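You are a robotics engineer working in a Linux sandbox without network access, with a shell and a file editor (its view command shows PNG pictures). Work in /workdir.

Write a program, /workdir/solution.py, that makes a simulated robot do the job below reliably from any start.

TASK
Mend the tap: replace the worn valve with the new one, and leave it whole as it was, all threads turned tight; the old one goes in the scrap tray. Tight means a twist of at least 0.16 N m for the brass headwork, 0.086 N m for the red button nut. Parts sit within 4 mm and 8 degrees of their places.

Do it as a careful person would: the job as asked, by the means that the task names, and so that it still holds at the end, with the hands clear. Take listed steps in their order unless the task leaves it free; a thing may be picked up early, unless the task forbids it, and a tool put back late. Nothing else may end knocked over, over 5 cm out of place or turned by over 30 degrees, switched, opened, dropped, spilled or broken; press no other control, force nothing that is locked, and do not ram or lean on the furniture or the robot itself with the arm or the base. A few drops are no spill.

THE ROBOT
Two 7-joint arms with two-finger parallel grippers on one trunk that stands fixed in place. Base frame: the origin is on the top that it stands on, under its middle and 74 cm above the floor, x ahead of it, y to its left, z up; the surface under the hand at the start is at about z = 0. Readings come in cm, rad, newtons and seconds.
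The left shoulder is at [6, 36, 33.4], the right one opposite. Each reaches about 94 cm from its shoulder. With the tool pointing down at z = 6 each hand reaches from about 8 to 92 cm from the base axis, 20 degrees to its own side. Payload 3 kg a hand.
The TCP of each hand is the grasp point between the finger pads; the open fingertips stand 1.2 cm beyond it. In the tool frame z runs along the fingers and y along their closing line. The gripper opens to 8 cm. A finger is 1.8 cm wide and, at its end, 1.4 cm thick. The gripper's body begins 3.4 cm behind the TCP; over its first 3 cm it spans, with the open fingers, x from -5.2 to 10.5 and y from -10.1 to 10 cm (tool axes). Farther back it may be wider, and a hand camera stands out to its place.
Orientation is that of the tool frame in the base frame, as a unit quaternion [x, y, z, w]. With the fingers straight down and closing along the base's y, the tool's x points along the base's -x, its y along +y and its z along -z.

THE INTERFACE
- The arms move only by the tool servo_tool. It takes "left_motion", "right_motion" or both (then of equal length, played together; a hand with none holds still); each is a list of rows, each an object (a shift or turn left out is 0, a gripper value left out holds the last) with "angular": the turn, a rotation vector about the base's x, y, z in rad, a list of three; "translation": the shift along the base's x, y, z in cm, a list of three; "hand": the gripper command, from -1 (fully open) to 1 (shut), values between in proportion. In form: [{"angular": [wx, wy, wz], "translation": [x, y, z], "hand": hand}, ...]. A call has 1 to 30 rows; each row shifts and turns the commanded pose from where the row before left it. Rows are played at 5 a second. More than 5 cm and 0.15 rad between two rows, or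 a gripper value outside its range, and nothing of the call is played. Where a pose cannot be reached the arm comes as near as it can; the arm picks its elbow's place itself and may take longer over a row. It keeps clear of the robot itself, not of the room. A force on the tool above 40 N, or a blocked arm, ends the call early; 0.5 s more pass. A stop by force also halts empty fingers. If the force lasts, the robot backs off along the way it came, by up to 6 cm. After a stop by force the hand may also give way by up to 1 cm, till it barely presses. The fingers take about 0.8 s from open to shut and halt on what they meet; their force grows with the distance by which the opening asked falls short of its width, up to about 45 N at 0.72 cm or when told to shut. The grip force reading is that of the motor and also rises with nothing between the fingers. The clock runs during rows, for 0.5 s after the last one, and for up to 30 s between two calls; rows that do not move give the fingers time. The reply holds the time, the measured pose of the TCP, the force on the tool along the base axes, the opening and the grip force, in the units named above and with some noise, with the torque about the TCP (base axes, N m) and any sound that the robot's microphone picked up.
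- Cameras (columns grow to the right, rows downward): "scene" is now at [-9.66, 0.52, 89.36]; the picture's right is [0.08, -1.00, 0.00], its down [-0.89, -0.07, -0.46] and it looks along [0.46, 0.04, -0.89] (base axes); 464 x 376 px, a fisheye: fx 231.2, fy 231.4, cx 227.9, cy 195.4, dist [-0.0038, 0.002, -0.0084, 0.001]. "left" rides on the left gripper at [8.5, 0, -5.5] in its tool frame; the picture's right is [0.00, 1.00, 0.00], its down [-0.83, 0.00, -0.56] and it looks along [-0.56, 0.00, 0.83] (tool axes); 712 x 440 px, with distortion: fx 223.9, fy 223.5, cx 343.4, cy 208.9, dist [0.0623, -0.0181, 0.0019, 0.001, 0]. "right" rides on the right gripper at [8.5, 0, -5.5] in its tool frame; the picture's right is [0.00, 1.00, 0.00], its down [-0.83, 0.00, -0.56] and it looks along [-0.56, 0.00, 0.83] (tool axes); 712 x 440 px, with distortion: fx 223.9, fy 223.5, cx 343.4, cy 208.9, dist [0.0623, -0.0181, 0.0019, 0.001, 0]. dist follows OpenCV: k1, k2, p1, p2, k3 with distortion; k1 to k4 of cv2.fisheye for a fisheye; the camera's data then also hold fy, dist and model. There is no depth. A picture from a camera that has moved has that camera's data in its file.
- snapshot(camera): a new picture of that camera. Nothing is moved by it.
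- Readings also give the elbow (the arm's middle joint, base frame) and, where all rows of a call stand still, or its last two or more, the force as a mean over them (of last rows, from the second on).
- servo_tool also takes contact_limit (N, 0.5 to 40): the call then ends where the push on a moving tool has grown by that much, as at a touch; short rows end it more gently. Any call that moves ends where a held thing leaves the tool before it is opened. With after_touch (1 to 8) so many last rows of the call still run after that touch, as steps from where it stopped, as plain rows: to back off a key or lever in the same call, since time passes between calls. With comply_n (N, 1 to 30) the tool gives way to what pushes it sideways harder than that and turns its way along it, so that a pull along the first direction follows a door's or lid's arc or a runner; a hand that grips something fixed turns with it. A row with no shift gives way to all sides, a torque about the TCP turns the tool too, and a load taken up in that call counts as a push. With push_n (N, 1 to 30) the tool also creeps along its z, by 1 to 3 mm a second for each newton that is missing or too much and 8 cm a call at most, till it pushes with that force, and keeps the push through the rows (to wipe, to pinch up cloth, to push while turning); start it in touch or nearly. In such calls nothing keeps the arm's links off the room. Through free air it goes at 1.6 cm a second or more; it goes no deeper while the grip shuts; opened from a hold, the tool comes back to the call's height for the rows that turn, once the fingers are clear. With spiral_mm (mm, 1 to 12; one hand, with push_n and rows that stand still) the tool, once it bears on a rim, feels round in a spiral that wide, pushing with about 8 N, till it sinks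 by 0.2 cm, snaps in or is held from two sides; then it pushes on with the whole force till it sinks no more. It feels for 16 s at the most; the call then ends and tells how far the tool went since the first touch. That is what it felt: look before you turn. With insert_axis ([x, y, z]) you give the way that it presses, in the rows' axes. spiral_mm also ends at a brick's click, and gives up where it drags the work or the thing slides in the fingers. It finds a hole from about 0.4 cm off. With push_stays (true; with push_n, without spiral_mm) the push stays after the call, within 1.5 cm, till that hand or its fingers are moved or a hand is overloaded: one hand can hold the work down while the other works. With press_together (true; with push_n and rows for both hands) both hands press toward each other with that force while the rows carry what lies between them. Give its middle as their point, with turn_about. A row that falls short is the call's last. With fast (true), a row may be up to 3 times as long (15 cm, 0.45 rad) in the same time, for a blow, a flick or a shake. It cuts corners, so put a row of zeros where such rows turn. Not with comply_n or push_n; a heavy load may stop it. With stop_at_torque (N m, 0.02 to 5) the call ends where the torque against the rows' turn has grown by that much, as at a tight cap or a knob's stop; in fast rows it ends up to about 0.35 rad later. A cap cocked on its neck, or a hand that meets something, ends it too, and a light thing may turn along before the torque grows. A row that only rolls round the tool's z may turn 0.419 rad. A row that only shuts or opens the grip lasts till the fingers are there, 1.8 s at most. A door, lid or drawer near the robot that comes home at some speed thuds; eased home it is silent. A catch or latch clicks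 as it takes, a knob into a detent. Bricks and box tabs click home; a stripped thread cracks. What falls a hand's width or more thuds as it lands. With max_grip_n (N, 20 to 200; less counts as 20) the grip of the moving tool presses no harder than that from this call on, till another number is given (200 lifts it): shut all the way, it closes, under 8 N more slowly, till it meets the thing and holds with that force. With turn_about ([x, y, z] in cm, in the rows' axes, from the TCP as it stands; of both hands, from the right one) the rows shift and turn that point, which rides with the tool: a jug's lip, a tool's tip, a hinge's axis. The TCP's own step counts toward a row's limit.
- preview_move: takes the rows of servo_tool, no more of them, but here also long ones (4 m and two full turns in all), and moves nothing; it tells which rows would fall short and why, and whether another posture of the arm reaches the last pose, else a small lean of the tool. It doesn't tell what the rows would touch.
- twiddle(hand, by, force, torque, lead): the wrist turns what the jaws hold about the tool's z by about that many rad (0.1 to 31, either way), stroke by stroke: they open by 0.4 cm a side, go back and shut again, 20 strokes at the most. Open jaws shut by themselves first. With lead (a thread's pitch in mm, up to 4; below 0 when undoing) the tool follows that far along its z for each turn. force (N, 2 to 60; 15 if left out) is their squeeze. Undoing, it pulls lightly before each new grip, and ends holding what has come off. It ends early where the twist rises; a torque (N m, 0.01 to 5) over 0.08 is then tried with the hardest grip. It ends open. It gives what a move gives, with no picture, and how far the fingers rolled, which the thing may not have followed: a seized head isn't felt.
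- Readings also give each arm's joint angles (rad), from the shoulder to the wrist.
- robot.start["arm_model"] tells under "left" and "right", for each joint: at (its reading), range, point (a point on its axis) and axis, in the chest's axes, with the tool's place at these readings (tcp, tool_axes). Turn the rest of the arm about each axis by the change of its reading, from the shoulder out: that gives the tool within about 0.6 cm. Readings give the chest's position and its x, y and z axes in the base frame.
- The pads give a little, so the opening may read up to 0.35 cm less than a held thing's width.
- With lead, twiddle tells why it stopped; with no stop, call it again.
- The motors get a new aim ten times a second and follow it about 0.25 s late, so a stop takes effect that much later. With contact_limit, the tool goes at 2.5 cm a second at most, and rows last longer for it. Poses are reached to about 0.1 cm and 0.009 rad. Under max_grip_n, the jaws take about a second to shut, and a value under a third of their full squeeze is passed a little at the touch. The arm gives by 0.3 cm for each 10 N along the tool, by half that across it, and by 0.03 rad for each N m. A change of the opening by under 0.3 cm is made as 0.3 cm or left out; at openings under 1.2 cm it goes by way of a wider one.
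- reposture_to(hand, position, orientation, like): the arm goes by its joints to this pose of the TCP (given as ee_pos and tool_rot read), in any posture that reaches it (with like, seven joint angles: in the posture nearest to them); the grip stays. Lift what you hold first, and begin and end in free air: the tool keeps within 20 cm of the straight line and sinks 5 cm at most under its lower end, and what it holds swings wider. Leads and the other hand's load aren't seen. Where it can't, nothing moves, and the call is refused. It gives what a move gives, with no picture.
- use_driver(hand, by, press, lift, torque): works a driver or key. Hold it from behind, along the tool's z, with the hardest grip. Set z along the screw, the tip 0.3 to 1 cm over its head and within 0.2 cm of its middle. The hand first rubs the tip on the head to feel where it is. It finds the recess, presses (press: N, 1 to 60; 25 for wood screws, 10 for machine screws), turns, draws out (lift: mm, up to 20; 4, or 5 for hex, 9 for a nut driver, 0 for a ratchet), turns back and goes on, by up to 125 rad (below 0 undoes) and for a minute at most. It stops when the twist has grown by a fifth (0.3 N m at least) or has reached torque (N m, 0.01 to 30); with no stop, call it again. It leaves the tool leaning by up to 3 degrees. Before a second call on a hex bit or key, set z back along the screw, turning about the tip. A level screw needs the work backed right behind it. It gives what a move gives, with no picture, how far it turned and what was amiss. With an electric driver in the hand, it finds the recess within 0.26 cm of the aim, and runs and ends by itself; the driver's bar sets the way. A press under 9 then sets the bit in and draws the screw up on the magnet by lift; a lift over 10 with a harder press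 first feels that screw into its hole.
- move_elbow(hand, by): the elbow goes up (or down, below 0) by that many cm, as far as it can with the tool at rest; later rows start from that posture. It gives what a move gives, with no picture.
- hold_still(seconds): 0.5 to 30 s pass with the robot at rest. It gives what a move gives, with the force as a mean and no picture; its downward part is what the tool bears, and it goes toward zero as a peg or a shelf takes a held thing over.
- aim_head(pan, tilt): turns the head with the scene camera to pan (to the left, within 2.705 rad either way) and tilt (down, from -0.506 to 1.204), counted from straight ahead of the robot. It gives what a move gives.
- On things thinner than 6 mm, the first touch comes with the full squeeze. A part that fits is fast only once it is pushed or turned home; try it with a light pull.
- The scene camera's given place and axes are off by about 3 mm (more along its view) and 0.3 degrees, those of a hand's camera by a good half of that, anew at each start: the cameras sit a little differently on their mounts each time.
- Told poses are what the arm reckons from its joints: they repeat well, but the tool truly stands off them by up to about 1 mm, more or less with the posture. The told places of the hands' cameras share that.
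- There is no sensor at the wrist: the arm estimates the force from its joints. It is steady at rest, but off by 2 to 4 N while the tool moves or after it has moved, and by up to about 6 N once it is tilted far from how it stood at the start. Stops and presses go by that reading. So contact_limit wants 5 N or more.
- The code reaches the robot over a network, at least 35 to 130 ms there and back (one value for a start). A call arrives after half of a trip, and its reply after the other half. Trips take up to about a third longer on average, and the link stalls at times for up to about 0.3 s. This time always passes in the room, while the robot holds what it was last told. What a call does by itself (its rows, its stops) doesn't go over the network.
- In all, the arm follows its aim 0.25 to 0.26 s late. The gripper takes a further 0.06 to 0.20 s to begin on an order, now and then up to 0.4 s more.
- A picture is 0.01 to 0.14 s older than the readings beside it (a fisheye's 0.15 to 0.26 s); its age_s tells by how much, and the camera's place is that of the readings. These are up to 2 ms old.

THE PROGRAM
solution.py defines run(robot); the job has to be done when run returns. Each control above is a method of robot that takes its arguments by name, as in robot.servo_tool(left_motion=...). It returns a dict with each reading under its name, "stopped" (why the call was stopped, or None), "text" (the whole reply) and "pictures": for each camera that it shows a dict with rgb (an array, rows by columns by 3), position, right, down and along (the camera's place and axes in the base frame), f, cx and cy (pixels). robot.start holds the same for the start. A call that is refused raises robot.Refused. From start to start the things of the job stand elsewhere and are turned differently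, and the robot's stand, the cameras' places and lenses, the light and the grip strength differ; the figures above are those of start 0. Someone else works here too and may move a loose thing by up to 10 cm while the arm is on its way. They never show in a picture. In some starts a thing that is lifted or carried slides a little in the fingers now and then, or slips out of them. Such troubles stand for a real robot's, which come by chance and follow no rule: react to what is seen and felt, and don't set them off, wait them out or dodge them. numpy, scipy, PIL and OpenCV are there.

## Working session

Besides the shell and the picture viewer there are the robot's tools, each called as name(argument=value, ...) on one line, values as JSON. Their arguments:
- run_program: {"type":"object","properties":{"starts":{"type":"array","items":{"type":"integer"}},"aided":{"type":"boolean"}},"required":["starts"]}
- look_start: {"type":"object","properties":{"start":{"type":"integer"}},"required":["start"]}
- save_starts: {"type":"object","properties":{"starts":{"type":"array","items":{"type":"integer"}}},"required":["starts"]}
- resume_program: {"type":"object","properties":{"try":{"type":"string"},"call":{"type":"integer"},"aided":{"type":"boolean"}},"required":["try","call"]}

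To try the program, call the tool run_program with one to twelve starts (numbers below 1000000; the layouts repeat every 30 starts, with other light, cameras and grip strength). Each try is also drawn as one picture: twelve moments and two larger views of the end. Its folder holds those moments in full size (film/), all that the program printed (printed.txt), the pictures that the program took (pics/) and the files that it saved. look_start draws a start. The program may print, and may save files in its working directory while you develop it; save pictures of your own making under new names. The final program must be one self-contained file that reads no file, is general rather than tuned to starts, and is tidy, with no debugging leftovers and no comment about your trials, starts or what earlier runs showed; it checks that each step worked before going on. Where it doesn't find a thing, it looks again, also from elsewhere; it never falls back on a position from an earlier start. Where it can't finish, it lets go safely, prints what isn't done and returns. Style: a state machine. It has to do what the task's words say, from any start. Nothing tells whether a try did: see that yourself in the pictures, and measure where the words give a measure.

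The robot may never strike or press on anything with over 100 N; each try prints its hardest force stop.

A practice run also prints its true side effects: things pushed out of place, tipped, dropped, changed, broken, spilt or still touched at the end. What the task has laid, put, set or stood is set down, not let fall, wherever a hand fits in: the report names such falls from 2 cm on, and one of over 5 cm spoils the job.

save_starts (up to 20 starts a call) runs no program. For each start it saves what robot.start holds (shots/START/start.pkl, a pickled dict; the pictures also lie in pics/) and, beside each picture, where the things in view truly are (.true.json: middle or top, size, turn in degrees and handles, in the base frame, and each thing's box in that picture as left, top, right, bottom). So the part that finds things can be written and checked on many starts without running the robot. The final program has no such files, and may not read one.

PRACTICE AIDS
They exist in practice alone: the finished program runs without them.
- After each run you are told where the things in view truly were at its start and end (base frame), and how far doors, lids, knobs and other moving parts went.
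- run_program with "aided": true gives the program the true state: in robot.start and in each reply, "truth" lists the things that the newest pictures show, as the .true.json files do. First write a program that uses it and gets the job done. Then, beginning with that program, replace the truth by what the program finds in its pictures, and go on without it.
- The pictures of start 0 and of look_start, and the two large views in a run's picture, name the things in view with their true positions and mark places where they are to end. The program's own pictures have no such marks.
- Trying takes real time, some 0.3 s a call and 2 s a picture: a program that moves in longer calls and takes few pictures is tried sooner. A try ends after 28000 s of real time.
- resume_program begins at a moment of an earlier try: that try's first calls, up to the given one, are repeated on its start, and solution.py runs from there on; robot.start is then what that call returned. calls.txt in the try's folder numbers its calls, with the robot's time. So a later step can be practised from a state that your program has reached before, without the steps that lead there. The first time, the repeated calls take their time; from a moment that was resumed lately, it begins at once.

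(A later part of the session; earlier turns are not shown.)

```bash
cd /workdir; cat dev/s/e_job.py
```

```text
# --------------------------------------------------------------------------------------------------
# The job: a state machine. Each state is a method that returns the next state, or raises Trouble.
# --------------------------------------------------------------------------------------------------

STATIONS = [Pose(np.array([24.0, 0, 38]), 0.0), Pose(np.array([40.0, -20, 36]), 0.0), Pose(np.array([32.0, 20, 36]), 0.6)]
SPARE_STATIONS = [Pose(np.array([46.0, 0, 34]), 0.0), Pose(np.array([42.0, -8, 34]), 2.6), Pose(np.array([38.0, 16, 34]), 3.2)]
REST = np.array([36.0, -10, 28])
OVER_TAP = 18.5
LIGHT, FULL = 22, 200
NUT_TWIST = 0.086
PATIENCE = 24


class Job:
    def __init__(self, robot):
        self.robot, self.arm, self.room = robot, Arm(robot, 'right'), Room()
        self.error = np.zeros(8)        # of the hand camera's told place
        self.surveyed = []              # the pictures from the stations, to compare later ones with
        self.part = NUT                 # the part that is being worked on
        self.hold = None                # how it sits in the hand, while it is carried
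        self.grips = []                 # the measured poses in which the hand has held a part that is fast on the tap
        self.sound = 0                  # how many parts on the tap are known to sit as they should in the end
        self.unseen = []                # loose parts that have to be looked for
        self.in_the_way = None          # a loose part that has to be moved before its neighbour can be gripped
        self.worn_fell = False          # whether the worn valve has fallen and not been laid down since
        self.handle_yaw = None          # of the handle as it was found, from the spout
        self.square_yaw = None          # of the spindle's square once the headwork is tight, from the spout
        self.tries = Counter()          # how often each part has been looked for or has given trouble

    def run(self):
        state = self.survey
        while state not in (self.finish, self.give_up):
            try:
                state = state()
            except (Trouble, self.robot.Refused) as trouble:
                print(f'{self.part.name}: {trouble}')
                self.tries[self.part] += PATIENCE // 4 * ('passed its limit' in str(trouble))
                state = self.recover if self.room.tray else self.give_up
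            self.tries[self.part] += state in (self.find, self.recover)
            if self.tries[self.part] > PATIENCE:
                state = self.give_up
        with suppress(Trouble, self.robot.Refused):
            state()
        self.report()

    def report(self):
        undone = [f'the {part.name} is not fitted' for part in MENDED[self.sound:]]
        if not self.room.in_tray(WORN_VALVE):
            undone.insert(0, 'the worn valve is not in the scrap tray')
        print('Not done: ' + ', '.join(undone) if undone else 'The tap is mended and the worn valve is in the scrap tray.')

    def due(self):
        """The part that has to be handled next, or None."""
        if self.in_the_way:
            return self.in_the_way
        if len(self.room.stack) > self.sound:
            return self.room.stack[-1]
        if not self.room.in_tray(WORN_VALVE) or self.worn_fell and self.tries[WORN_VALVE] < PATIENCE / 3:
            return WORN_VALVE
        return MENDED[self.sound] if self.sound < len(MENDED) else None

    # ---- States ----------------------------------------------------------------------------------

    def survey(self):
        """Put the left hand aside and find the tap from above."""
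        left = Arm(self.robot, 'left')
        left.move(left.pose.at(46))
        left.move(Pose(np.array([38.0, 50, 46]), 0.0))
        self.go(self.arm.pose.at(max(self.arm.pose.pos[2], 38)), width=8.0)
        for stations in (STATIONS, SPARE_STATIONS):
            for station in stations:
                self.go(station)
                self.surveyed.append(self.look().picture)
            views = self.survey_views()[-3:]
            button = find_button(views, [35, 5], 35)
            tap = button and locate(views, PLATE, Place(point(button.xy, PLATE_TOP)), 0.8, np.arange(0, TURN, 0.04))
            if tap and tap.score > 0.2:
                self.room.tap = replace(tap, middle=point(button.xy, PLATE_TOP))
                self.room.see_rest(views)
                return self.aim
        raise Trouble('the tap is not to be seen')

    def aim(self):
        """Look at the red button from all round, for the tap's axis and the camera's error; then find the rest."""
        room = self.room
        sightings = [(view, find_button([view], room.tap.xy, 2.5)) for view in self.survey_views()]
        for yaw, ahead, z in ((0.0, 5, 21), (1.6, 0, 19.5), (3.15, 5, 21), (3.15, 0, 19.5)):
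            with suppress(OutOfReach):
                self.fly(Pose(point(room.tap.xy + ahead * heading(yaw), z), yaw))
            view = self.look()
            sightings.append((view, find_button([view], room.tap.xy, 2.5)))
        if sum(button is not None for _, button in sightings[-4:]) < 3:
            raise Trouble('its red top does not show from near by')
        room.tap.middle[:2], self.error = fit_camera([(view, button) for view, button in sightings if button])
        views = self.survey_views()
        room.see_rest(views)
        if not (room.see_tray(views, [35, 0], 45) or room.see_tray(self.tour(SPARE_STATIONS), [35, 0], 45)):
            raise Trouble('the scrap tray is not to be seen')
        near = (room.board or room.tap).xy
        middle, _ = patch(views, BRASS, point(near, 1.2), 10 if room.board else 30, 1.8)
        room.loose[NEW_VALVE] = Place(point(middle, 2.5))
        return self.choose

    def choose(self):
        """Decide which part is next."""
        self.ease(0.55)
        part = self.unseen[0] if self.unseen else self.due()
        if part is None:
            return self.finish
        self.part = part
        return self.take if part in self.room.stack else self.find

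    def take(self):
        """Put the fingers round the top part on the tap, and grip it unless it has to be unscrewed."""
        room, arm, part = self.room, self.arm, self.part
        yaw = self.near_yaw(arm.pose.yaw, room.tap.xy)
        if part is HANDLE:
            handle = self.see_on_tap()
            if self.handle_yaw is None:
                self.handle_yaw = handle.yaw - room.tap.yaw
            yaw = self.near_yaw(handle.yaw + QUARTER / 2, room.tap.xy, QUARTER)
        elif part.turns:
            yaw = arm.yaw_range(room.tap.xy)[0]
        foot = self.reach_round(yaw)
        if part.turns:
            return lambda: self.unscrew(foot)
        self.grip(part.width)
        self.come_off(foot)
        return self.set_down

    def unscrew(self, foot):
        """Undo the part stroke by stroke till it comes away."""
        arm, part = self.arm, self.part
        low, high = arm.yaw_range(self.room.tap.xy)
        left = TURN * part.turns * np.clip((part.mouth - foot) / (part.mouth - part.seat), 0, 1)
        for count in range(2 * math.ceil(TURN * part.turns / (high - low))):
            self.stroke(low, high, FULL, rise=part.pitch * np.clip(left, 0, high - low) / TURN, ease=0.0 if count else 0.6)
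            left -= high - low
            level = arm.measured[2]
            if left < 2.0 and self.comes_away():
                self.come_off(part.mouth + arm.measured[2] - level)
                return self.set_down
            arm.open(part.opening)
        raise Trouble('it does not come off its thread')

    def set_down(self):
        """Stand the held part, as upright as can be, on a free spot; the worn valve goes in the scrap tray."""
        room, arm, part, hold = self.room, self.arm, self.part, self.hold
        self.ease(1.5)
        if part is WORN_VALVE:
            self.hover(self.first_in_reach(self.set_down_poses()))
            if not room.see_tray([self.look()], room.tray.xy, 18):
                raise Trouble('the scrap tray does not show')
        pose = self.first_in_reach(self.set_down_poses())
        clear = room.lowest(pose, hold.width)
        self.fly(pose.at(max(pose.pos[2] + hold.doubt + 1.5, clear + 0.5)))
        if not self.touch(max(pose.pos[2] - 0.8, clear - 0.2)) and clear < pose.pos[2] - 0.5:
            raise Trouble('there is nothing to stand it on')
        self.check_hold()
        room.loose[part] = replace(hold.place(pose), score=float(not hold.doubt))
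        self.let_go(min(hold.width + 1.6, 8.0))
        self.worn_fell, self.in_the_way = self.worn_fell and part is not WORN_VALVE, None
        if part is WORN_VALVE or hold.doubt or hold.place(pose).tilt > 0.1:
            self.unseen.append(part)
        return self.choose

    def find(self):
        """See where and how the part lies: where it was last known to be, or else wherever it has got to."""
        room, part = self.room, self.part
        last = room.loose.pop(part, None)
        place = self.examine(last.xy) if last else None
        if place is None:
            print(f'{part.name}: looking for it')
            place = self.search(last.xy if last else room.tap.xy)
        room.loose[part] = place
        self.unseen = [other for other in self.unseen if other is not part]
        if place.score and (self.unseen or part is not self.due()):
            return self.choose
        return self.pick if place.score and not room.failures(place.xy) else self.fetch

    def pick(self):
        """Grip the part where it lies. A round one is gripped a second time, crosswise, which centres it."""
        room, arm, part = self.room, self.arm, self.part
        place = room.loose[part]
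        room.failed.append(place.xy)
        width = part.width if place.tilt == 0 else part.side_grip[1]
        opening = part.opening if place.tilt == 0 else min(width + 1.8, 8.0)
        poses, crowd = self.pick_poses(place, opening), room.neighbours(place.xy, 8, without=part)
        if crowd and not poses and not self.in_the_way:
            self.in_the_way = crowd[0]
            return self.choose
        pose = self.first_in_reach(poses)
        self.fly(pose, opening)
        self.grip(width)
        crosswise = self.crosswise(pose, opening) if place.tilt == 0 else None
        if crosswise and arm.reaches([crosswise]):
            arm.open(opening)
            self.turn(crosswise.yaw)
            self.grip(width)
        if part is HANDLE and place.tilt == 0:
            place = replace(place, yaw=arm.pose.yaw + QUARTER / 2)
        self.hold = Hold.of(part, replace(place, middle=place.middle + point(arm.pose.pos - pose.pos, 0)), arm.pose, width)
        self.take_up()
        return self.fit if part not in (WORN_VALVE, self.in_the_way) and place.tilt == pose.lean == 0 else self.set_down

    def fetch(self):
        """Grip the part anyhow, to bring it into the open: it lies askew, or where it cannot be taken properly."""
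        room, arm, part = self.room, self.arm, self.part
        room.failed.append(room.loose[part].xy)
        opening = min(max(2 * part.shape.radius, part.shape.height) + 2.2, 8.0)
        pose = self.first_in_reach(self.fetch_poses(opening))
        self.fly(pose, opening)
        arm.shut(LIGHT)
        if arm.width < 0.3:
            raise Trouble('it is not between the fingers')
        standing = Place(pose.pos + [0, 0, part.shape.height / 2 - finger_depth(pose.lean)])
        self.hold = Hold.of(part, standing, pose, 0.55, doubt=3.0)
        self.take_up()
        self.hold.width = arm.width
        return self.set_down

    def fit(self):
        """Lower the held part onto the tap by feel."""
        room, part = self.room, self.part
        pose = self.first_in_reach(self.fit_poses())
        turns = (0.0, TURN / 12, -TURN / 12) if part is HANDLE else (0.0, 0.0)
        if not any(self.goes_home(replace(pose, yaw=pose.yaw + turn)) for turn in turns):
            raise Trouble('it does not go home')
        if part.turns:
            return self.screw
        room.stack.append(part)
        self.let_go(part.opening)
        return self.check

    def screw(self):
        """Start the thread under a light push, and run the part down to a little short of its seat."""
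        room, arm, part = self.room, self.arm, self.part
        low, high = arm.yaw_range(room.tap.xy)
        left = TURN * part.turns - (arm.pose.yaw - low) - 0.7
        self.turn(low, push_n=4)
        arm.shut(part.squeeze)
        if self.comes_away():
            raise Trouble('its thread does not take')
        room.stack.append(part)
        self.hold = None
        arm.open(part.opening)
        while left > 0.3:
            angle = min(left, high - low)
            self.stroke(high, high - angle, part.squeeze, rise=-part.pitch * angle / TURN)
            arm.open(part.opening)
            left -= angle
        return self.tighten_nut if part is NUT else self.tighten_headwork

    def tighten_headwork(self):
        """Turn the headwork with the hardest grip till pictures show that it follows no more."""
        room, part, yaws = self.room, self.part, []
        middle = float(np.mean(self.arm.yaw_range(room.tap.xy)))
        for _ in range(3 * part.turns):
            self.reach_round(middle + 0.8)
            self.stroke(middle + 0.8, middle - 0.8, part.squeeze, ease=1.6)
            self.let_go(part.opening)
            yaws.append(self.see_on_tap().yaw)
            if len(yaws) > 1 and abs(wrap(yaws[-1] - yaws[-2], TURN / 6)) < 0.05:
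                self.square_yaw = yaws[-1] - room.tap.yaw
                return self.check
        raise Trouble('it does not get tight')

    def tighten_nut(self):
        """Turn the nut till the wrist feels more than the twist called for, then firm it up."""
        arm, part = self.arm, self.part
        middle = float(np.mean(arm.yaw_range(self.room.tap.xy)))
        self.reach_round(middle)
        arm.use(self.robot.twiddle, by=2 * TURN, force=part.squeeze, torque=1.5 * NUT_TWIST)
        if 'twist' not in (arm.reading['stopped'] or ''):
            raise Trouble('it does not get tight')
        arm.open(part.opening)
        self.stroke(middle, middle - 0.8, part.squeeze, ease=0.8)
        self.let_go(part.opening)
        return self.check

    def check(self):
        """Feel whether the part sits at its height."""
        if self.feel(self.arm.pose.yaw) > self.part.seat + 0.17:
            raise Trouble('it sits too high')
        self.sound += 1
        if self.sound == len(MENDED):
            self.unseen.append(WORN_VALVE)
        return self.choose

    def recover(self):
        """Get clear, and take stock. A part that fell over the tap counts as on it till a touch tells otherwise;
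        one that fell elsewhere is looked for, and so are those that it may have hit."""
        room, arm, part = self.room, self.arm, self.part
        arm.adopt()
        if self.hold and self.still_held():
            self.rest()
            return self.set_down
< truncated lines 300-431 >
...s(arm.joints[2]) > slack or abs(arm.joints[4]) > 1.5:
            self.rest()

    def rest(self):
        """Draw the hand up and back as far as it goes, and put the arm in its easy posture."""
        arm = self.arm
        back = replace(arm.pose, pos=np.array([min(arm.pose.pos[0], REST[0]), *REST[1:]]) if arm.pose.lean else REST)
        for pose in (arm.pose.at(max(arm.pose.pos[2], self.flight_level(back))), back):
            with suppress(OutOfReach):
                self.go(replace(arm.pose, pos=pose.pos))
        yaw, bearing = self.near_yaw(arm.pose.yaw, REST), arm.bearing(REST)
        arm.use(self.robot.reposture_to, position=REST.tolist(), orientation=orientation(yaw).as_quat().tolist(),
                like=[bearing, -0.2, 0.0, 2.5, 0.0, 0.8, bearing - yaw])
        self.check_hold()

    # ---- Holding and feeling ---------------------------------------------------------------------

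    def grip(self, width, force=LIGHT):
        """Shut the fingers on the part. The headwork's gland is so low that they first go down onto its shoulder."""
        arm = self.arm
        if self.part is HEADWORK and width == HEADWORK.width:
            self.go(arm.pose.at(arm.pose.pos[2] + 0.2))
            arm.open(HEADWORK.shoulder[1])
            self.touch(arm.pose.pos[2] - 0.7)
        arm.shut(force)
        if not -0.33 < arm.width - width < 0.45:
            raise Trouble('it is not between the fingers')

    def still_held(self):
        return self.arm.width > self.hold.width - 0.33

    def check_hold(self):
        if self.hold and not self.still_held():
            raise Trouble('it has slipped out of the fingers')

    def comes_away(self):
        """Whether the gripped part follows a light pull."""
        arm, before = self.arm, self.arm.measured[2]
        for _ in range(2):
            arm.move(arm.pose.at(before + 0.7), step=0.1, contact_limit=8)
            if not 0.12 < arm.measured[2] - before < 0.45:
                break
        return arm.measured[2] - before > 0.35

    def goes_home(self, pose):
        """Lower the held part to a pose on the tap, feeling round for the way in where it meets a rim."""
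        arm, part, home = self.arm, self.part, pose.pos[2]
        self.fly(pose.at(home + part.entry - part.mouth + 0.5))
        if self.touch(home - 0.5) and arm.measured[2] > home + 0.3:
            self.check_hold()
            arm.play([{}] * 3, push_n=8, spiral_mm=3, insert_axis=[0, 0, -1])
            arm.adopt()
            self.touch(home - 0.5)
        self.check_hold()
        if arm.measured[2] > home + 0.3:
            self.lift()
            return False
        return True

    def stroke(self, start, end, force, rise=0.0, ease=0.0):
        """With the open fingers round the part on the tap: grip it at one yaw and turn it to another,
        at first slowly by the angle ease."""
        arm = self.arm
        if abs(arm.pose.yaw - start) > 0.01:
            self.turn(start)
        self.settle(replace(arm.pose, pos=point(self.room.tap.xy, arm.pose.pos[2])))
        self.grip(self.part.width, force)
        self.grips.append(Pose(arm.measured, start))
        if ease:
            self.turn(start + math.copysign(ease, end - start), step=0.1)
        if abs(arm.pose.yaw - end) > 0.01:
            self.turn(end, rise=rise)
        self.grips.append(Pose(arm.measured, end))
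        self.centre_tap()

    def take_up(self):
        """Lift the gripped part from where it lay loose."""
        del self.room.loose[self.part]
        self.room.failed.clear()
        self.lift()

    def come_off(self, foot):
        """Lift the gripped part, whose foot is at that level, off the tap."""
        arm, part = self.arm, self.part
        self.hold = Hold.of(part, Place(point(arm.pose.pos, foot + part.shape.height / 2)), arm.pose, part.width)
        self.room.stack.remove(part)
        self.lift()

    def feel(self, yaw):
        """The level of the part's foot on the tap, by a touch on its shoulder."""
        room, arm, part = self.room, self.arm, self.part
        height, opening = part.shoulder
        over_foot, above = height + TIP + 0.08, Pose(point(room.tap.xy, OVER_TAP), yaw)
        if arm.pose.pos[2] < OVER_TAP:
            self.go(arm.pose.at(OVER_TAP))
        self.hover(above, opening)
        met = not arm.move(above.at(part.seat + over_foot + 0.5), step=0.4, contact_limit=7)
        if not (met or self.touch(part.seat + over_foot - 0.6)):
            room.stack.remove(part)
            self.unseen += [*room.neighbours(room.tap.xy, 15), part]
            raise Trouble('it is not on the tap')
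        if arm.measured[2] - over_foot > part.entry + 1:
            raise Trouble('something else is on the tap')
        return arm.measured[2] - over_foot

    def reach_round(self, yaw):
        """Put the open fingers round the part on the tap. Tells the level of its foot."""
        arm, part = self.arm, self.part
        foot = self.feel(yaw)
        foot = part.seat if foot < part.seat + 0.06 else foot
        self.go(arm.pose.at(arm.pose.pos[2] + 0.2))
        arm.open(part.opening)
        self.go(arm.pose.at(foot + part.grip), step=0.4, contact_limit=9)
        return foot

    def centre_tap(self):
        """Each grip centres the hand on the tap's axis along its closing line; the pictures are put right to match."""
        closing = np.array([heading(grip.yaw + QUARTER) for grip in self.grips])
        offsets = [line @ (grip.pos[:2] - self.room.tap.xy) for line, grip in zip(closing, self.grips)]
        shift = np.linalg.lstsq(closing, offsets, rcond=0.2)[0]
        self.room.tap.middle[:2] += shift
        self.error[6:] += shift

    # ---- Choosing poses --------------------------------------------------------------------------

    def crosswise(self, pose, opening):
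        """A clear pose at right angles to a straight grip on a round part, or None."""
        low, high = self.arm.yaw_range(pose.pos)
        for turn in (QUARTER, -QUARTER):
            other = replace(pose, yaw=pose.yaw + turn)
            if self.part is not HANDLE and pose.lean == 0 and low < other.yaw < high and all(
                    self.room.lowest(on_way, opening, without=self.part) <= pose.pos[2] for on_way in pose.way_to(other, 5)):
                return other
        return None

    def pick_poses(self, place, opening):
        """Clear poses to grip the part in, the best first. A fallen part is taken with the hand leaning
        against the turn that will stand it up."""
        room, part, shape = self.room, self.part, self.part.shape
        ranked = []
        if place.tilt == 0:
            target = place.middle + [0, 0, part.grip - shape.height / 2]
            yaws = self.yaws(target, place.yaw + QUARTER / 2, QUARTER) if part is HANDLE else self.yaws(target, step=math.pi / 16)
            choices = [(yaw, lean, 10 * abs(lean)) for yaw, lean in product(yaws, (0.0, -0.2, 0.25, -0.35, 0.4, -0.5, 0.55, -0.65))]
        else:
            target = place.put(np.array([0, 0, part.side_grip[0] - shape.height / 2]))
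            step = math.pi if place.tilt < math.pi else QUARTER if part is HANDLE else math.pi / 6
            choices = []
            for yaw, lean in product(self.yaws(target, place.yaw, step), np.arange(-0.9, 0.6, 0.07)):
                forward = place.tilt < math.pi and math.cos(yaw - place.yaw) > 0
                choices.append((yaw, lean, 10 * (lean + 0.9 if forward else 0.55 - lean)))
        for yaw, lean, cost in choices:
            pose = Pose(target, yaw, lean)
            pose = pose.at(max(target[2], place.middle[2] - shape.rest(place.tilt) + finger_depth(lean)))
            margins = [margin for margin in (0.3, 0.0, -0.3) if room.lowest(pose, opening, margin=margin, without=part) <= pose.pos[2]]
            if margins:
                single = place.tilt == 0 and not self.crosswise(pose, opening)
                cramped = max(0.0, lean * math.cos(yaw - self.arm.bearing(target)))
                ranked.append((cost - 4 * margins[0] + single + 3 * cramped + 0.1 * abs(yaw - self.arm.pose.yaw), pose))
        return [pose for _, pose in sorted(ranked, key=lambda entry: entry[0])]

    def fetch_poses(self, opening):
        """Clear poses with nothing but the part between the fingers: low, straight ones first, turned anew at each try."""
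        room, part = self.room, self.part
        block, ranked = room.loose_block(part), []
        for yaw, lean, aside in product(self.yaws(block.xy), (0.0, -0.25, 0.25, -0.5, 0.5, -0.7, -0.9), (0.0, -0.7, 0.7)):
            pose = Pose(point(block.xy + (aside - 0.6 * lean) * heading(yaw), 0), yaw, lean)
            level = max(block.top - 3, *(room.lowest(pose, width, margin=0.1, without=part) + 0.05 for width in np.linspace(0, opening, 4)))
            if level < block.top + 0.7:
                ranked.append((level + abs(lean) + abs(aside) + 0.2 * math.cos(2 * yaw + 2 * len(room.failed)), pose.at(level)))
        return [pose for _, pose in sorted(ranked, key=lambda entry: entry[0])]

    def set_down_poses(self):
        """Clear poses in which the held part stands on a free spot, those that leave it most upright first.
        The cover rolls over onto its dome unless it is laid down squarely on one of its faces."""
        room, hold, arm = self.room, self.hold, self.arm
        if self.part is WORN_VALVE:
            outward = heading(arm.bearing(room.tray.xy))
            spots, floor = [room.tray.xy + out * outward for out in (1.5, 3.0, -1.5)], TRAY_FLOOR
        else:
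            spots, floor = room.free_spots(self.part)[self.tries[self.part] % 12::12][:6], 0.0

        def askew(lean):
            tilt = hold.place(Pose(np.zeros(3), 0.0, lean)).tilt
            topples = self.part is COVER and tilt > 0.7 and all(abs(tilt - face - 0.04) > 0.03 for face in COVER.shape.tilts)
            return tilt + topples

        for lean, spot in product(sorted(np.round(np.arange(-1.5, 0.95, 0.05), 2) + 0.0, key=askew), spots):
            gap = 0.05 if abs(lean) < 0.3 else {COVER: 0.05, HANDLE: 1.8}.get(self.part, 0.6)
            for yaw in self.yaws(spot, arm.pose.yaw, math.pi / 6):
                pose = hold.pose(spot, floor, yaw, lean)
                if room.lowest(pose, min(hold.width + 1.6, 8.0)) <= pose.pos[2] + gap:
                    yield pose

    def fit_poses(self):
        """Poses in which the held part stands on the tap, turned as it should be."""
        room, arm, part, hold = self.room, self.arm, self.part, self.hold
        high = arm.yaw_range(room.tap.xy)[1]
        if part is HANDLE:
            yaws = [self.near_yaw(room.tap.yaw + self.square_yaw - hold.spin, room.tap.xy, QUARTER)]
        elif part is HEADWORK:
            yaws = [high - 0.2 - (high - 0.2 - room.tap.yaw - self.handle_yaw + hold.spin) % QUARTER]
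        else:
            yaws = [high - 0.8] if part.turns else [self.near_yaw(arm.pose.yaw, room.tap.xy), *self.yaws(room.tap.xy)]
        return [hold.pose(room.tap.xy, part.mouth, yaw, 0.0) for yaw in yaws]

    # ---- Looking ---------------------------------------------------------------------------------

    def look(self):
        return View(self.robot.snapshot(camera='right')['pictures']['right'], self.error)

    def survey_views(self):
        return [View(picture, self.error) for picture in self.surveyed]

    def tour(self, stations):
        views = []
        for station in stations:
            self.ease(1.2)
            self.fly(station, 8.0)
            views.append(self.look())
        return views

    def look_at(self, xy, floor, shy_of=(), away=8.0):
        """A near view of the part at xy; with shy_of, a slanting one from another side than those yaws."""
        middle = point(xy, floor + self.part.shape.height / 2)

        def poses():
            for lean, ahead in [(0.0, 6.0), (0.0, 0.0), (0.4, 6.0), (-0.3, 0.0), (0.6, 8.0), (-0.6, 0.0)][bool(shy_of):]:
                for yaw in self.yaws(xy, self.arm.pose.yaw, math.pi / 8):
                    if all(abs(wrap(yaw - other)) > 1.5 for other in shy_of):
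                        pose = Pose(middle - orientation(yaw, lean).apply([ahead, 0, away]), yaw, lean)
                        lowest = self.room.lowest(pose, 8.0, LOOSE_TOP) + 0.1
                        if lowest < pose.pos[2] + 6:
                            yield pose.at(max(pose.pos[2], lowest))

        self.fly(self.first_in_reach(poses()), 8.0)
        return self.look()

    def see_on_tap(self):
        room, part = self.room, self.part
        view = self.look_at(room.tap.xy, part.seat, away=4.0)
        place = find_part([view], part.shape, room.tap.xy, [part.seat], 0.5, tilts=[0.0])
        if place.score < 0.25:
            raise Trouble('it does not show on the tap')
        return place

    def examine(self, xy):
        """The part's place if it lies near xy, or None. Unless it plainly stands upright it is seen from three sides."""
        room, views, yaws, place = self.room, [], [], Place(point(xy, 0))
        self.ease(1.2)
        with suppress(OutOfReach):
            while len(views) < 3:
                views.append(self.look_at(place.xy, room.levels(place.xy)[-1], yaws))
                yaws.append(self.arm.pose.yaw)
                if len(views) == 1:
                    place = find_part(views, self.part.shape, xy, room.levels(xy), 3.0)
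                if place.score < 0.3 or place.tilt == 0 and place.score > 0.5:
                    break
        if not views:
            return None
        place = find_part(views, self.part.shape, place.xy, room.levels(place.xy), 1.0)
        return place if place.score > 0.36 and room.could_lie_at(place.xy, self.part, views) else None

    def search(self, near):
        """Look over the table for the part: first for what has changed since the survey, then for anything small.
        A change that looks like no posture of the part may be the part lying askew; such a place has no score."""
        room, part, found = self.room, self.part, []
        for stations, earlier in ((STATIONS, self.survey_views()), (SPARE_STATIONS, None)):
            views = self.tour(stations)
            room.see_tray(views, room.tray.xy, 18)
            spots = [xy for xy in oddities(views, earlier, point(near, 0.6), room.tap_points()) if room.could_lie_at(xy, part, views)]
            for xy in spots[:4 if earlier else 8]:
                found += filter(None, [self.examine(xy)])
                if found and found[-1].score > 0.5:
                    break
            if found:
                return max(found, key=lambda place: place.score)
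            if spots and earlier:
                xy, tilt = min(spots[:3], key=lambda xy: distance(xy, near)), min(part.shape.tilts, key=part.shape.rest)
                return Place(point(xy, room.levels(xy)[-1] + part.shape.rest(tilt)), 0.0, tilt)
        self.tries[part] += PATIENCE // 3
        raise Trouble('it is nowhere to be seen')


def run(robot):
    Job(robot).run()
```

```bash
cd /workdir; sed -n 292,435p dev/s/e_job.py
```

```text
    def recover(self):
        """Get clear, and take stock. A part that fell over the tap counts as on it till a touch tells otherwise;
        one that fell elsewhere is looked for, and so are those that it may have hit."""
        room, arm, part = self.room, self.arm, self.part
        arm.adopt()
        if self.hold and self.still_held():
            self.rest()
            return self.set_down
        fell, where = self.hold is not None, point(arm.pose.pos, 0)
        self.hold = self.in_the_way = None
        if fell and distance(where, room.tap.xy) < 4:
            room.stack.append(part)
        elif fell:
            self.unseen[:0] = [*room.neighbours(where, 15), part]
            room.loose[part] = Place(where)
        self.worn_fell |= fell and part is WORN_VALVE
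        self.let_go(max(arm.width, part.opening))
        self.rest()
        return self.choose

    def give_up(self):
        """Put down what is held, if need be right where the hand is, and get clear."""
        if not self.room.tray:
            return
        if self.hold and self.still_held():
            try:
                self.lift()
                self.set_down()
            except Trouble:
                self.touch(TIP + 0.2)
        self.let_go(max(self.arm.width, self.part.opening))
        self.finish()

    def finish(self):
        self.fly(STATIONS[1], 8.0)

    # ---- Moving ----------------------------------------------------------------------------------

    def go(self, pose, **options):
        if not self.arm.move(pose, **options):
            raise Trouble(self.arm.reading['stopped'])

    def turn(self, yaw, **options):
        if not self.arm.roll(yaw, **options):
            raise Trouble(self.arm.reading['stopped'])

    def settle(self, pose):
        """In free air: bring the hand to the pose as it is measured, not just as it was told."""
        if distance(self.arm.measured, self.arm.pose.pos) > 0.13:
            self.arm.adopt()
        if distance(self.arm.pose.pos, pose.pos) > 0.03:
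            self.go(pose)

    def near_yaw(self, yaw, xy, period=0.01):
        """The yaw in the wrist's range that is nearest to the hand's own, and the same as yaw after a period."""
        low, high = self.arm.yaw_range(xy)
        middle = np.clip(self.arm.pose.yaw, low + 0.3 + period / 2, high - 0.3 - period / 2)
        return float(middle + wrap(yaw - middle, period))

    def yaws(self, xy, first=0.0, step=math.pi / 12):
        """The yaws in the wrist's range that are whole steps from the first, the easiest to go to first."""
        low, high = self.arm.yaw_range(xy)
        easiest = np.clip(self.arm.pose.yaw, low + 1, high - 1)
        return sorted(np.arange(low + (first - low) % step, high, step), key=lambda yaw: abs(yaw - easiest))

    def flight_level(self, pose):
        """The level at which the hand and its load can get over the pose from where they are."""
        start = self.arm.pose
        floor = TUB_TOP if distance(start.pos, pose.pos) > 10 else LOOSE_TOP
        return 0.7 + max(self.room.lowest(on_way, 8.0, floor, margin=1.2, hold=self.hold)
                         for on_way in [start, *start.way_to(pose, 14)])

    def in_reach(self, pose):
        start = self.arm.pose
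        if not self.room.clear_of_wall(start, pose):
            return False
        level = max(self.flight_level(pose), pose.pos[2])
        over = start.at(max(level, start.pos[2]))
        return self.arm.reaches([over, *over.way_to(pose.at(level), 4), pose.at(pose.pos[2] - 0.3)])

    def first_in_reach(self, poses):
        """The first of the poses that the hand can get to from where it is, or else from rest."""
        from_here, from_rest = tee(poses)
        for pose in filter(self.in_reach, from_here):
            return pose
        self.rest()
        for pose in filter(self.in_reach, from_rest):
            return pose
        raise OutOfReach

    def hover(self, pose, opening=None):
        """Rise, and fly till the hand is over the pose."""
        arm = self.arm
        if distance(arm.pose.pos, pose.pos) + abs(arm.pose.yaw - pose.yaw) + abs(arm.pose.lean - pose.lean) > 0.6:
            if not self.room.clear_of_wall(arm.pose, pose):
                self.rest()
            level = self.flight_level(pose)
            if arm.pose.pos[2] < level:
                self.go(arm.pose.at(level))
            if abs(pose.yaw - arm.pose.yaw) > 1.2 and arm.pose.lean == 0 and distance(arm.pose.pos, self.room.tap.xy) < 6:
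                self.turn(float(np.clip(pose.yaw, *arm.yaw_range(arm.pose.pos))))
            self.go(pose.at(max(level, pose.pos[2])), width=opening)
        else:
            self.go(pose.at(max(arm.pose.pos[2], pose.pos[2])))
        self.settle(arm.pose)
        if opening is not None and abs(arm.width - opening) > 0.3:
            arm.open(opening)
        self.check_hold()

    def fly(self, pose, opening=None):
        """Go to a pose from above. Where anything may be in the way, the hand sinks slowly and stops at a touch."""
        arm = self.arm
        self.hover(pose, opening)
        safe = max(pose.pos[2], self.room.lowest(pose, arm.width, LOOSE_TOP, hold=self.hold))
        if arm.pose.pos[2] > safe + 0.05:
            self.go(pose.at(safe))
        if arm.pose.pos[2] > pose.pos[2] + 0.05:
            self.go(pose, step=0.5, contact_limit=9)

    def touch(self, z):
        """Lower the hand to z or till it meets something. Tells whether it met something."""
        pose = self.arm.pose
        return z < pose.pos[2] - 0.02 and not self.arm.move(pose.at(z), step=0.15, contact_limit=6)

    def lift(self):
        self.go(self.arm.pose.at(self.arm.pose.pos[2] + 1.5), step=0.5)
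        self.check_hold()

    def let_go(self, opening):
        arm, self.hold = self.arm, None
        arm.move(arm.pose.at(arm.pose.pos[2] + 0.03))
        arm.open(opening)
        clear = self.room.lowest(arm.pose, opening, LOOSE_TOP) + 0.3
        if clear > arm.pose.pos[2]:
            self.go(arm.pose.at(clear), step=2.0)

    def ease(self, slack):
        """Rest the arm where the hand leans, the elbow has drifted aside or the wrist has folded over."""
        arm = self.arm
        if arm.pose.lean or abs(arm.joints[2]) > slack or abs(arm.joints[4]) > 1.5:
            self.rest()

    def rest(self):
        """Draw the hand up and back as far as it goes, and put the arm in its easy posture."""
```

```bash
cd /workdir; cat dev/s/a_arm.py dev/s/z_dev.py
```

```text
"""Mends the tap with the right hand: strips it, puts the worn valve in the scrap tray, and builds
it up again round the new valve. Lengths are in cm, angles in rad, all in the base frame."""

import math
from collections import Counter
from contextlib import suppress
from dataclasses import dataclass, replace
from itertools import product, tee

import cv2
import numpy as np
from scipy.ndimage import map_coordinates
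from scipy.optimize import least_squares, minimize
from scipy.spatial.transform import Rotation

TURN = 2 * math.pi
QUARTER = math.pi / 2


class Trouble(Exception):
    """A step did not work out."""


class OutOfReach(Trouble):
    """The hand cannot get to a pose."""

    def __str__(self):
        return 'the hand cannot get there'


def wrap(angle, period=TURN):
    return (angle + period / 2) % period - period / 2


def heading(yaw):
    return np.array([math.cos(yaw), math.sin(yaw)])


def point(xy, z):
    return np.array([xy[0], xy[1], z], float)


def distance(one, other):
    """The distance between two places, seen from above."""
    return math.hypot(one[0] - other[0], one[1] - other[1])


# --------------------------------------------------------------------------------------------------
# The arm
# --------------------------------------------------------------------------------------------------

SHOULDER = {'left': np.array([6.0, 36.0]), 'right': np.array([6.0, -36.0])}
FINGERS_DOWN = Rotation.from_quat([0, 1, 0, 0])
TIP = 1.2


def orientation(yaw, lean=0.0):
    return Rotation.from_euler('yz', [-lean, yaw]) * FINGERS_DOWN


def hand_value(opening):
    return float(np.clip(1 - opening / 4, -1, 1))


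@dataclass
class Pose:
    """The TCP, the hand's yaw (the camera trails along it) and its lean (below 0: the camera goes up)."""
    pos: np.ndarray
    yaw: float
    lean: float = 0.0

    @property
    def rot(self):
        return orientation(self.yaw, self.lean)

    def at(self, z):
        return replace(self, pos=point(self.pos, z))

    def way_to(self, other, count):
        return [Pose(self.pos + share * (other.pos - self.pos), self.yaw + share * (other.yaw - self.yaw),
                     self.lean + share * (other.lean - self.lean)) for share in np.arange(1, count + 1) / count]


class Arm:
    """Moves one hand, and keeps track of the pose that it was last told."""

    def __init__(self, robot, side):
        self.robot, self.side, self.reading = robot, side, robot.start
        self.adopt()

    @property
    def measured(self):
        return np.array(self.reading[self.side + '_ee_pos'], float)

    @property
    def width(self):
        return float(self.reading[self.side + '_grip_width'])

    @property
    def joints(self):
        return np.array(self.reading[self.side + '_joint angles'], float)

    @property
    def measured_rot(self):
        return Rotation.from_quat(self.reading[self.side + '_tool_rot'])

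    def bearing(self, xy):
        away = xy[:2] - SHOULDER[self.side]
        return math.atan2(away[1], away[0])

    def yaw_range(self, xy):
        """The yaws that the right wrist can take with the hand over xy."""
        return self.bearing(xy) - 1.75, self.bearing(xy) + 3.25

    def adopt(self):
        """Take the measured pose as the one that was told."""
        self.rot = self.measured_rot
        _, closing, along = self.rot.as_matrix().T
        rough = self.bearing(self.measured) + self.joints[6] * (1 if self.side == 'left' else -1)
        yaw = rough + wrap(math.atan2(-closing[0], closing[1]) - rough)
        lean = math.atan2(along[:2] @ heading(yaw), -along[2])
        self.pose = Pose(self.measured, yaw, lean if abs(lean) > 0.04 else 0.0)

    def play(self, rows, **options):
        self.reading = self.robot.servo_tool(**{self.side + '_motion': rows}, **options)
        if self.reading['stopped']:
            self.adopt()
        return not self.reading['stopped']

    def follow(self, aim, count, rolling=False, width=None, **options):
        """Play evenly spaced rows to a pose, each rounded so that the rounding does not add up."""
        start, start_rot, way = self.pose, self.rot, self.pose.way_to(aim, count)
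        if count > 30:
            return self.follow(way[29], 30, rolling, width, **options) and self.follow(aim, count - 30, rolling, **options)
        rows, at, rot = [], start.pos, start_rot
        askew = (start_rot * start.rot.inv()).as_rotvec()
        for pose, share in zip(way, np.linspace(1, 0, count + 1)[1:]):
            if rolling:
                wanted = start_rot * Rotation.from_euler('z', start.yaw - pose.yaw)
            else:
                wanted = Rotation.from_rotvec(share * askew) * pose.rot
            shift, turn = np.round(pose.pos - at, 2), np.round((wanted * rot.inv()).as_rotvec(), 3)
            rows.append({'translation': shift.tolist(), 'angular': turn.tolist()})
            at, rot = at + shift, Rotation.from_rotvec(turn) * rot
        if width is not None:
            rows[0]['hand'] = hand_value(width)
        if not self.play(rows, **options):
            if 'contact_limit' in options:
                self.pose, self.rot = start.at(self.measured[2]), start_rot
            return False
        self.pose, self.rot = replace(aim, pos=point(at, self.measured[2]) if 'push_n' in options else at), rot
        if np.linalg.norm(self.measured - self.pose.pos) > 1.0 or (self.measured_rot * rot.inv()).magnitude() > 0.1:
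            self.adopt()
            raise OutOfReach
        return True

    def move(self, aim, step=3.5, **options):
        """Go straight to a pose. Tells whether nothing stopped the hand."""
        turn = math.hypot(aim.yaw - self.pose.yaw, aim.lean - self.pose.lean) + (self.pose.rot * self.rot.inv()).magnitude()
        count = max(1, math.ceil(np.linalg.norm(aim.pos - self.pose.pos) / step), math.ceil(turn / 0.135))
        return self.follow(aim, count, **options)

    def roll(self, yaw, rise=0.0, step=0.4, **options):
        """Turn the upright hand about its own axis. Tells whether nothing stopped it."""
        count = max(1, math.ceil(abs(yaw - self.pose.yaw) / step))
        return self.follow(Pose(self.pose.pos + [0, 0, rise], yaw), count, rolling=True, **options)

    def open(self, width):
        self.play([{'hand': hand_value(width)}])

    def shut(self, force):
        self.play([{'hand': 1.0}], max_grip_n=force)

    def use(self, control, **arguments):
        """Call one of the robot's own routines, and go on from where it leaves the hand."""
        self.reading = control(hand=self.side, **arguments)
        self.adopt()

    def reaches(self, poses):
        """Whether the hand can go through these poses one after the other."""
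        rows = [{'translation': (after.pos - before.pos).tolist(), 'angular': (after.rot * before.rot.inv()).as_rotvec().tolist()}
                for before, after in zip([self.pose, *poses], poses)]
        return 'every row is in reach' in self.robot.preview_move(**{self.side + '_motion': rows})['text']


# ---- development harness ----
import pickle, time, traceback
LOG = open('log.txt', 'w')
def log(*a):
    print(*a, file=LOG); LOG.flush()
def r2(v, n=2): return np.round(np.asarray(v, float), n).tolist()
TRUE = {NUT: 'red button nut', HANDLE: 'cross handle', COLLAR: 'black spindle collar', COVER: 'bell cover', HEADWORK: 'brass headwork', NEW_VALVE: 'new valve', WORN_VALVE: 'worn valve'}

class Spy:
    def __init__(s, robot):
        s.r = robot; s.start = robot.start; s.Refused = robot.Refused; s.T = {}; s.n = 0; s.t = 0; s.job = None; s.state = ''; s.previews = 0
        s.note(robot.start)
    def note(s, rep):
        for t in rep.get('truth', []) or []: s.T[t['name']] = dict(t, seen=s.n)
        s.t = rep.get('t', s.t)
    def snapshot(s, camera):
        rep = s.r.snapshot(camera=camera); s.n += 1; s.note(rep)
        pic = dict(rep['pictures'][camera]); ok, pic['rgb'] = cv2.imencode('.png', pic['rgb'])
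        pickle.dump(dict(pic=pic, truth=rep.get('truth'), known=dict(s.T), error=s.job.error.copy(), tap=s.job.room.tap and (s.job.room.tap.middle.copy(), s.job.room.tap.yaw)), open('%03d_%s.pk' % (s.n, s.state), 'wb'))
        return rep
    def preview_move(s, **k):
        s.previews += 1; return s.r.preview_move(**k)
    def __getattr__(s, name):
        f = getattr(s.r, name)
        def call(**k):
            rep = f(**k); s.note(rep)
            rows = k.get('right_motion'); opts = {a: b for a, b in k.items() if 'motion' not in a}
            if 'left_motion' not in k:
                log('      . %6.1f' % rep['t'], name[:5], len(rows or []), [r['hand'] for r in rows or [] if 'hand' in r] or '', opts or '', r2(rep['right_ee_pos']), 'F', rep['right_wrist_force'], 'T', rep['right_ft_torque'][2], 'w', rep['right_grip_width'], 'q', r2(rep['right_joint angles'], 1), (rep['stopped'] or '')[:90], *[l for l in rep['text'].split('\n') if l.startswith(('fingers', 'strokes', 'sound', 'heard', 'the right tool'))])
            return rep
        return call

def truth(spy, part):
    t = spy.T.get(TRUE[part])
    return '-' if not t else '%s yaw %s tilt %s%s' % (t['centre'], t['yaw'], t.get('tilt'), '' if t['seen'] == spy.n else ' (old)')
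def show(p): return p and '%s yaw %d tilt %d score %.2f' % (r2(p.middle), math.degrees(p.yaw), math.degrees(p.tilt), p.score)

def spied(name, after=None):
    plain = getattr(Job, name)
    def state(self, *a, **k):
        spy = self.robot
        if after is None:
            spy.state = name + '_' + self.part.name.split()[-1]
            if name != 'choose': log('%6.1f' % spy.t, name.upper(), self.part.name, 'previews', spy.previews, 'cpu %.0f' % time.process_time())
        try: out = plain(self, *a, **k)
        except (Trouble, spy.Refused) as e:
            log('   TROUBLE in', name, ':', str(e)[:200]); raise
        if after: log('  ', name, after(self, out, *a))
        return out
    setattr(Job, name, state)
for _n in ('survey', 'aim', 'choose', 'take', 'unscrew', 'set_down', 'find', 'pick', 'fetch', 'fit', 'screw', 'tighten_headwork', 'tighten_nut', 'check', 'recover', 'give_up', 'finish'): spied(_n)
spied('examine', lambda s, out, xy: '%s -> %s | true %s' % (r2(xy, 1), show(out), truth(s.robot, s.part)))
spied('see_on_tap', lambda s, out: '%s | true %s' % (show(out), truth(s.robot, s.part)))
spied('feel', lambda s, out, yaw: 'foot-seat %s' % (out and round(out - s.part.seat, 2)))
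spied('first_in_reach', lambda s, p, poses: '%s yaw %.2f lean %.2f' % (r2(p.pos), p.yaw, p.lean))
_centre = Job.centre_tap
def centre(s):
    _centre(s); log('      centre', r2(s.room.tap.xy), r2(s.error[6:]))
Job.centre_tap = centre
_screw = Job.screw
def screw(s):
    s.look(); log('   contact', truth(s.robot, s.part), 'wanted', round(math.degrees(s.room.tap.yaw + s.handle_yaw)), 'axis', r2(s.room.tap.xy)); return _screw(s)
Job.screw = screw
_locate = locate
def locate(views, shape, guess, reach, *a, **k):
    out = _locate(views, shape, guess, reach, *a, **k)
    if shape is not BUTTON: log('      locate', [n for n in ('PLATE', 'TRAY', 'BOARD', 'TUB', 'LEAFLET') if globals()[n] is shape][0], show(out))
    return out
_find_part = find_part
def find_part(views, *a, **k):
    out = _find_part(views, *a, **k); log('      find_part', len(views), show(out)); return out

def run(robot):
    spy = Spy(robot); job = spy.job = Job(spy)
    try: job.run()
    except Exception:
        log(traceback.format_exc()); print(traceback.format_exc()[-900:])
    log('END', spy.t, 'troubles', {p.name: n for p, n in job.tries.items()})
```

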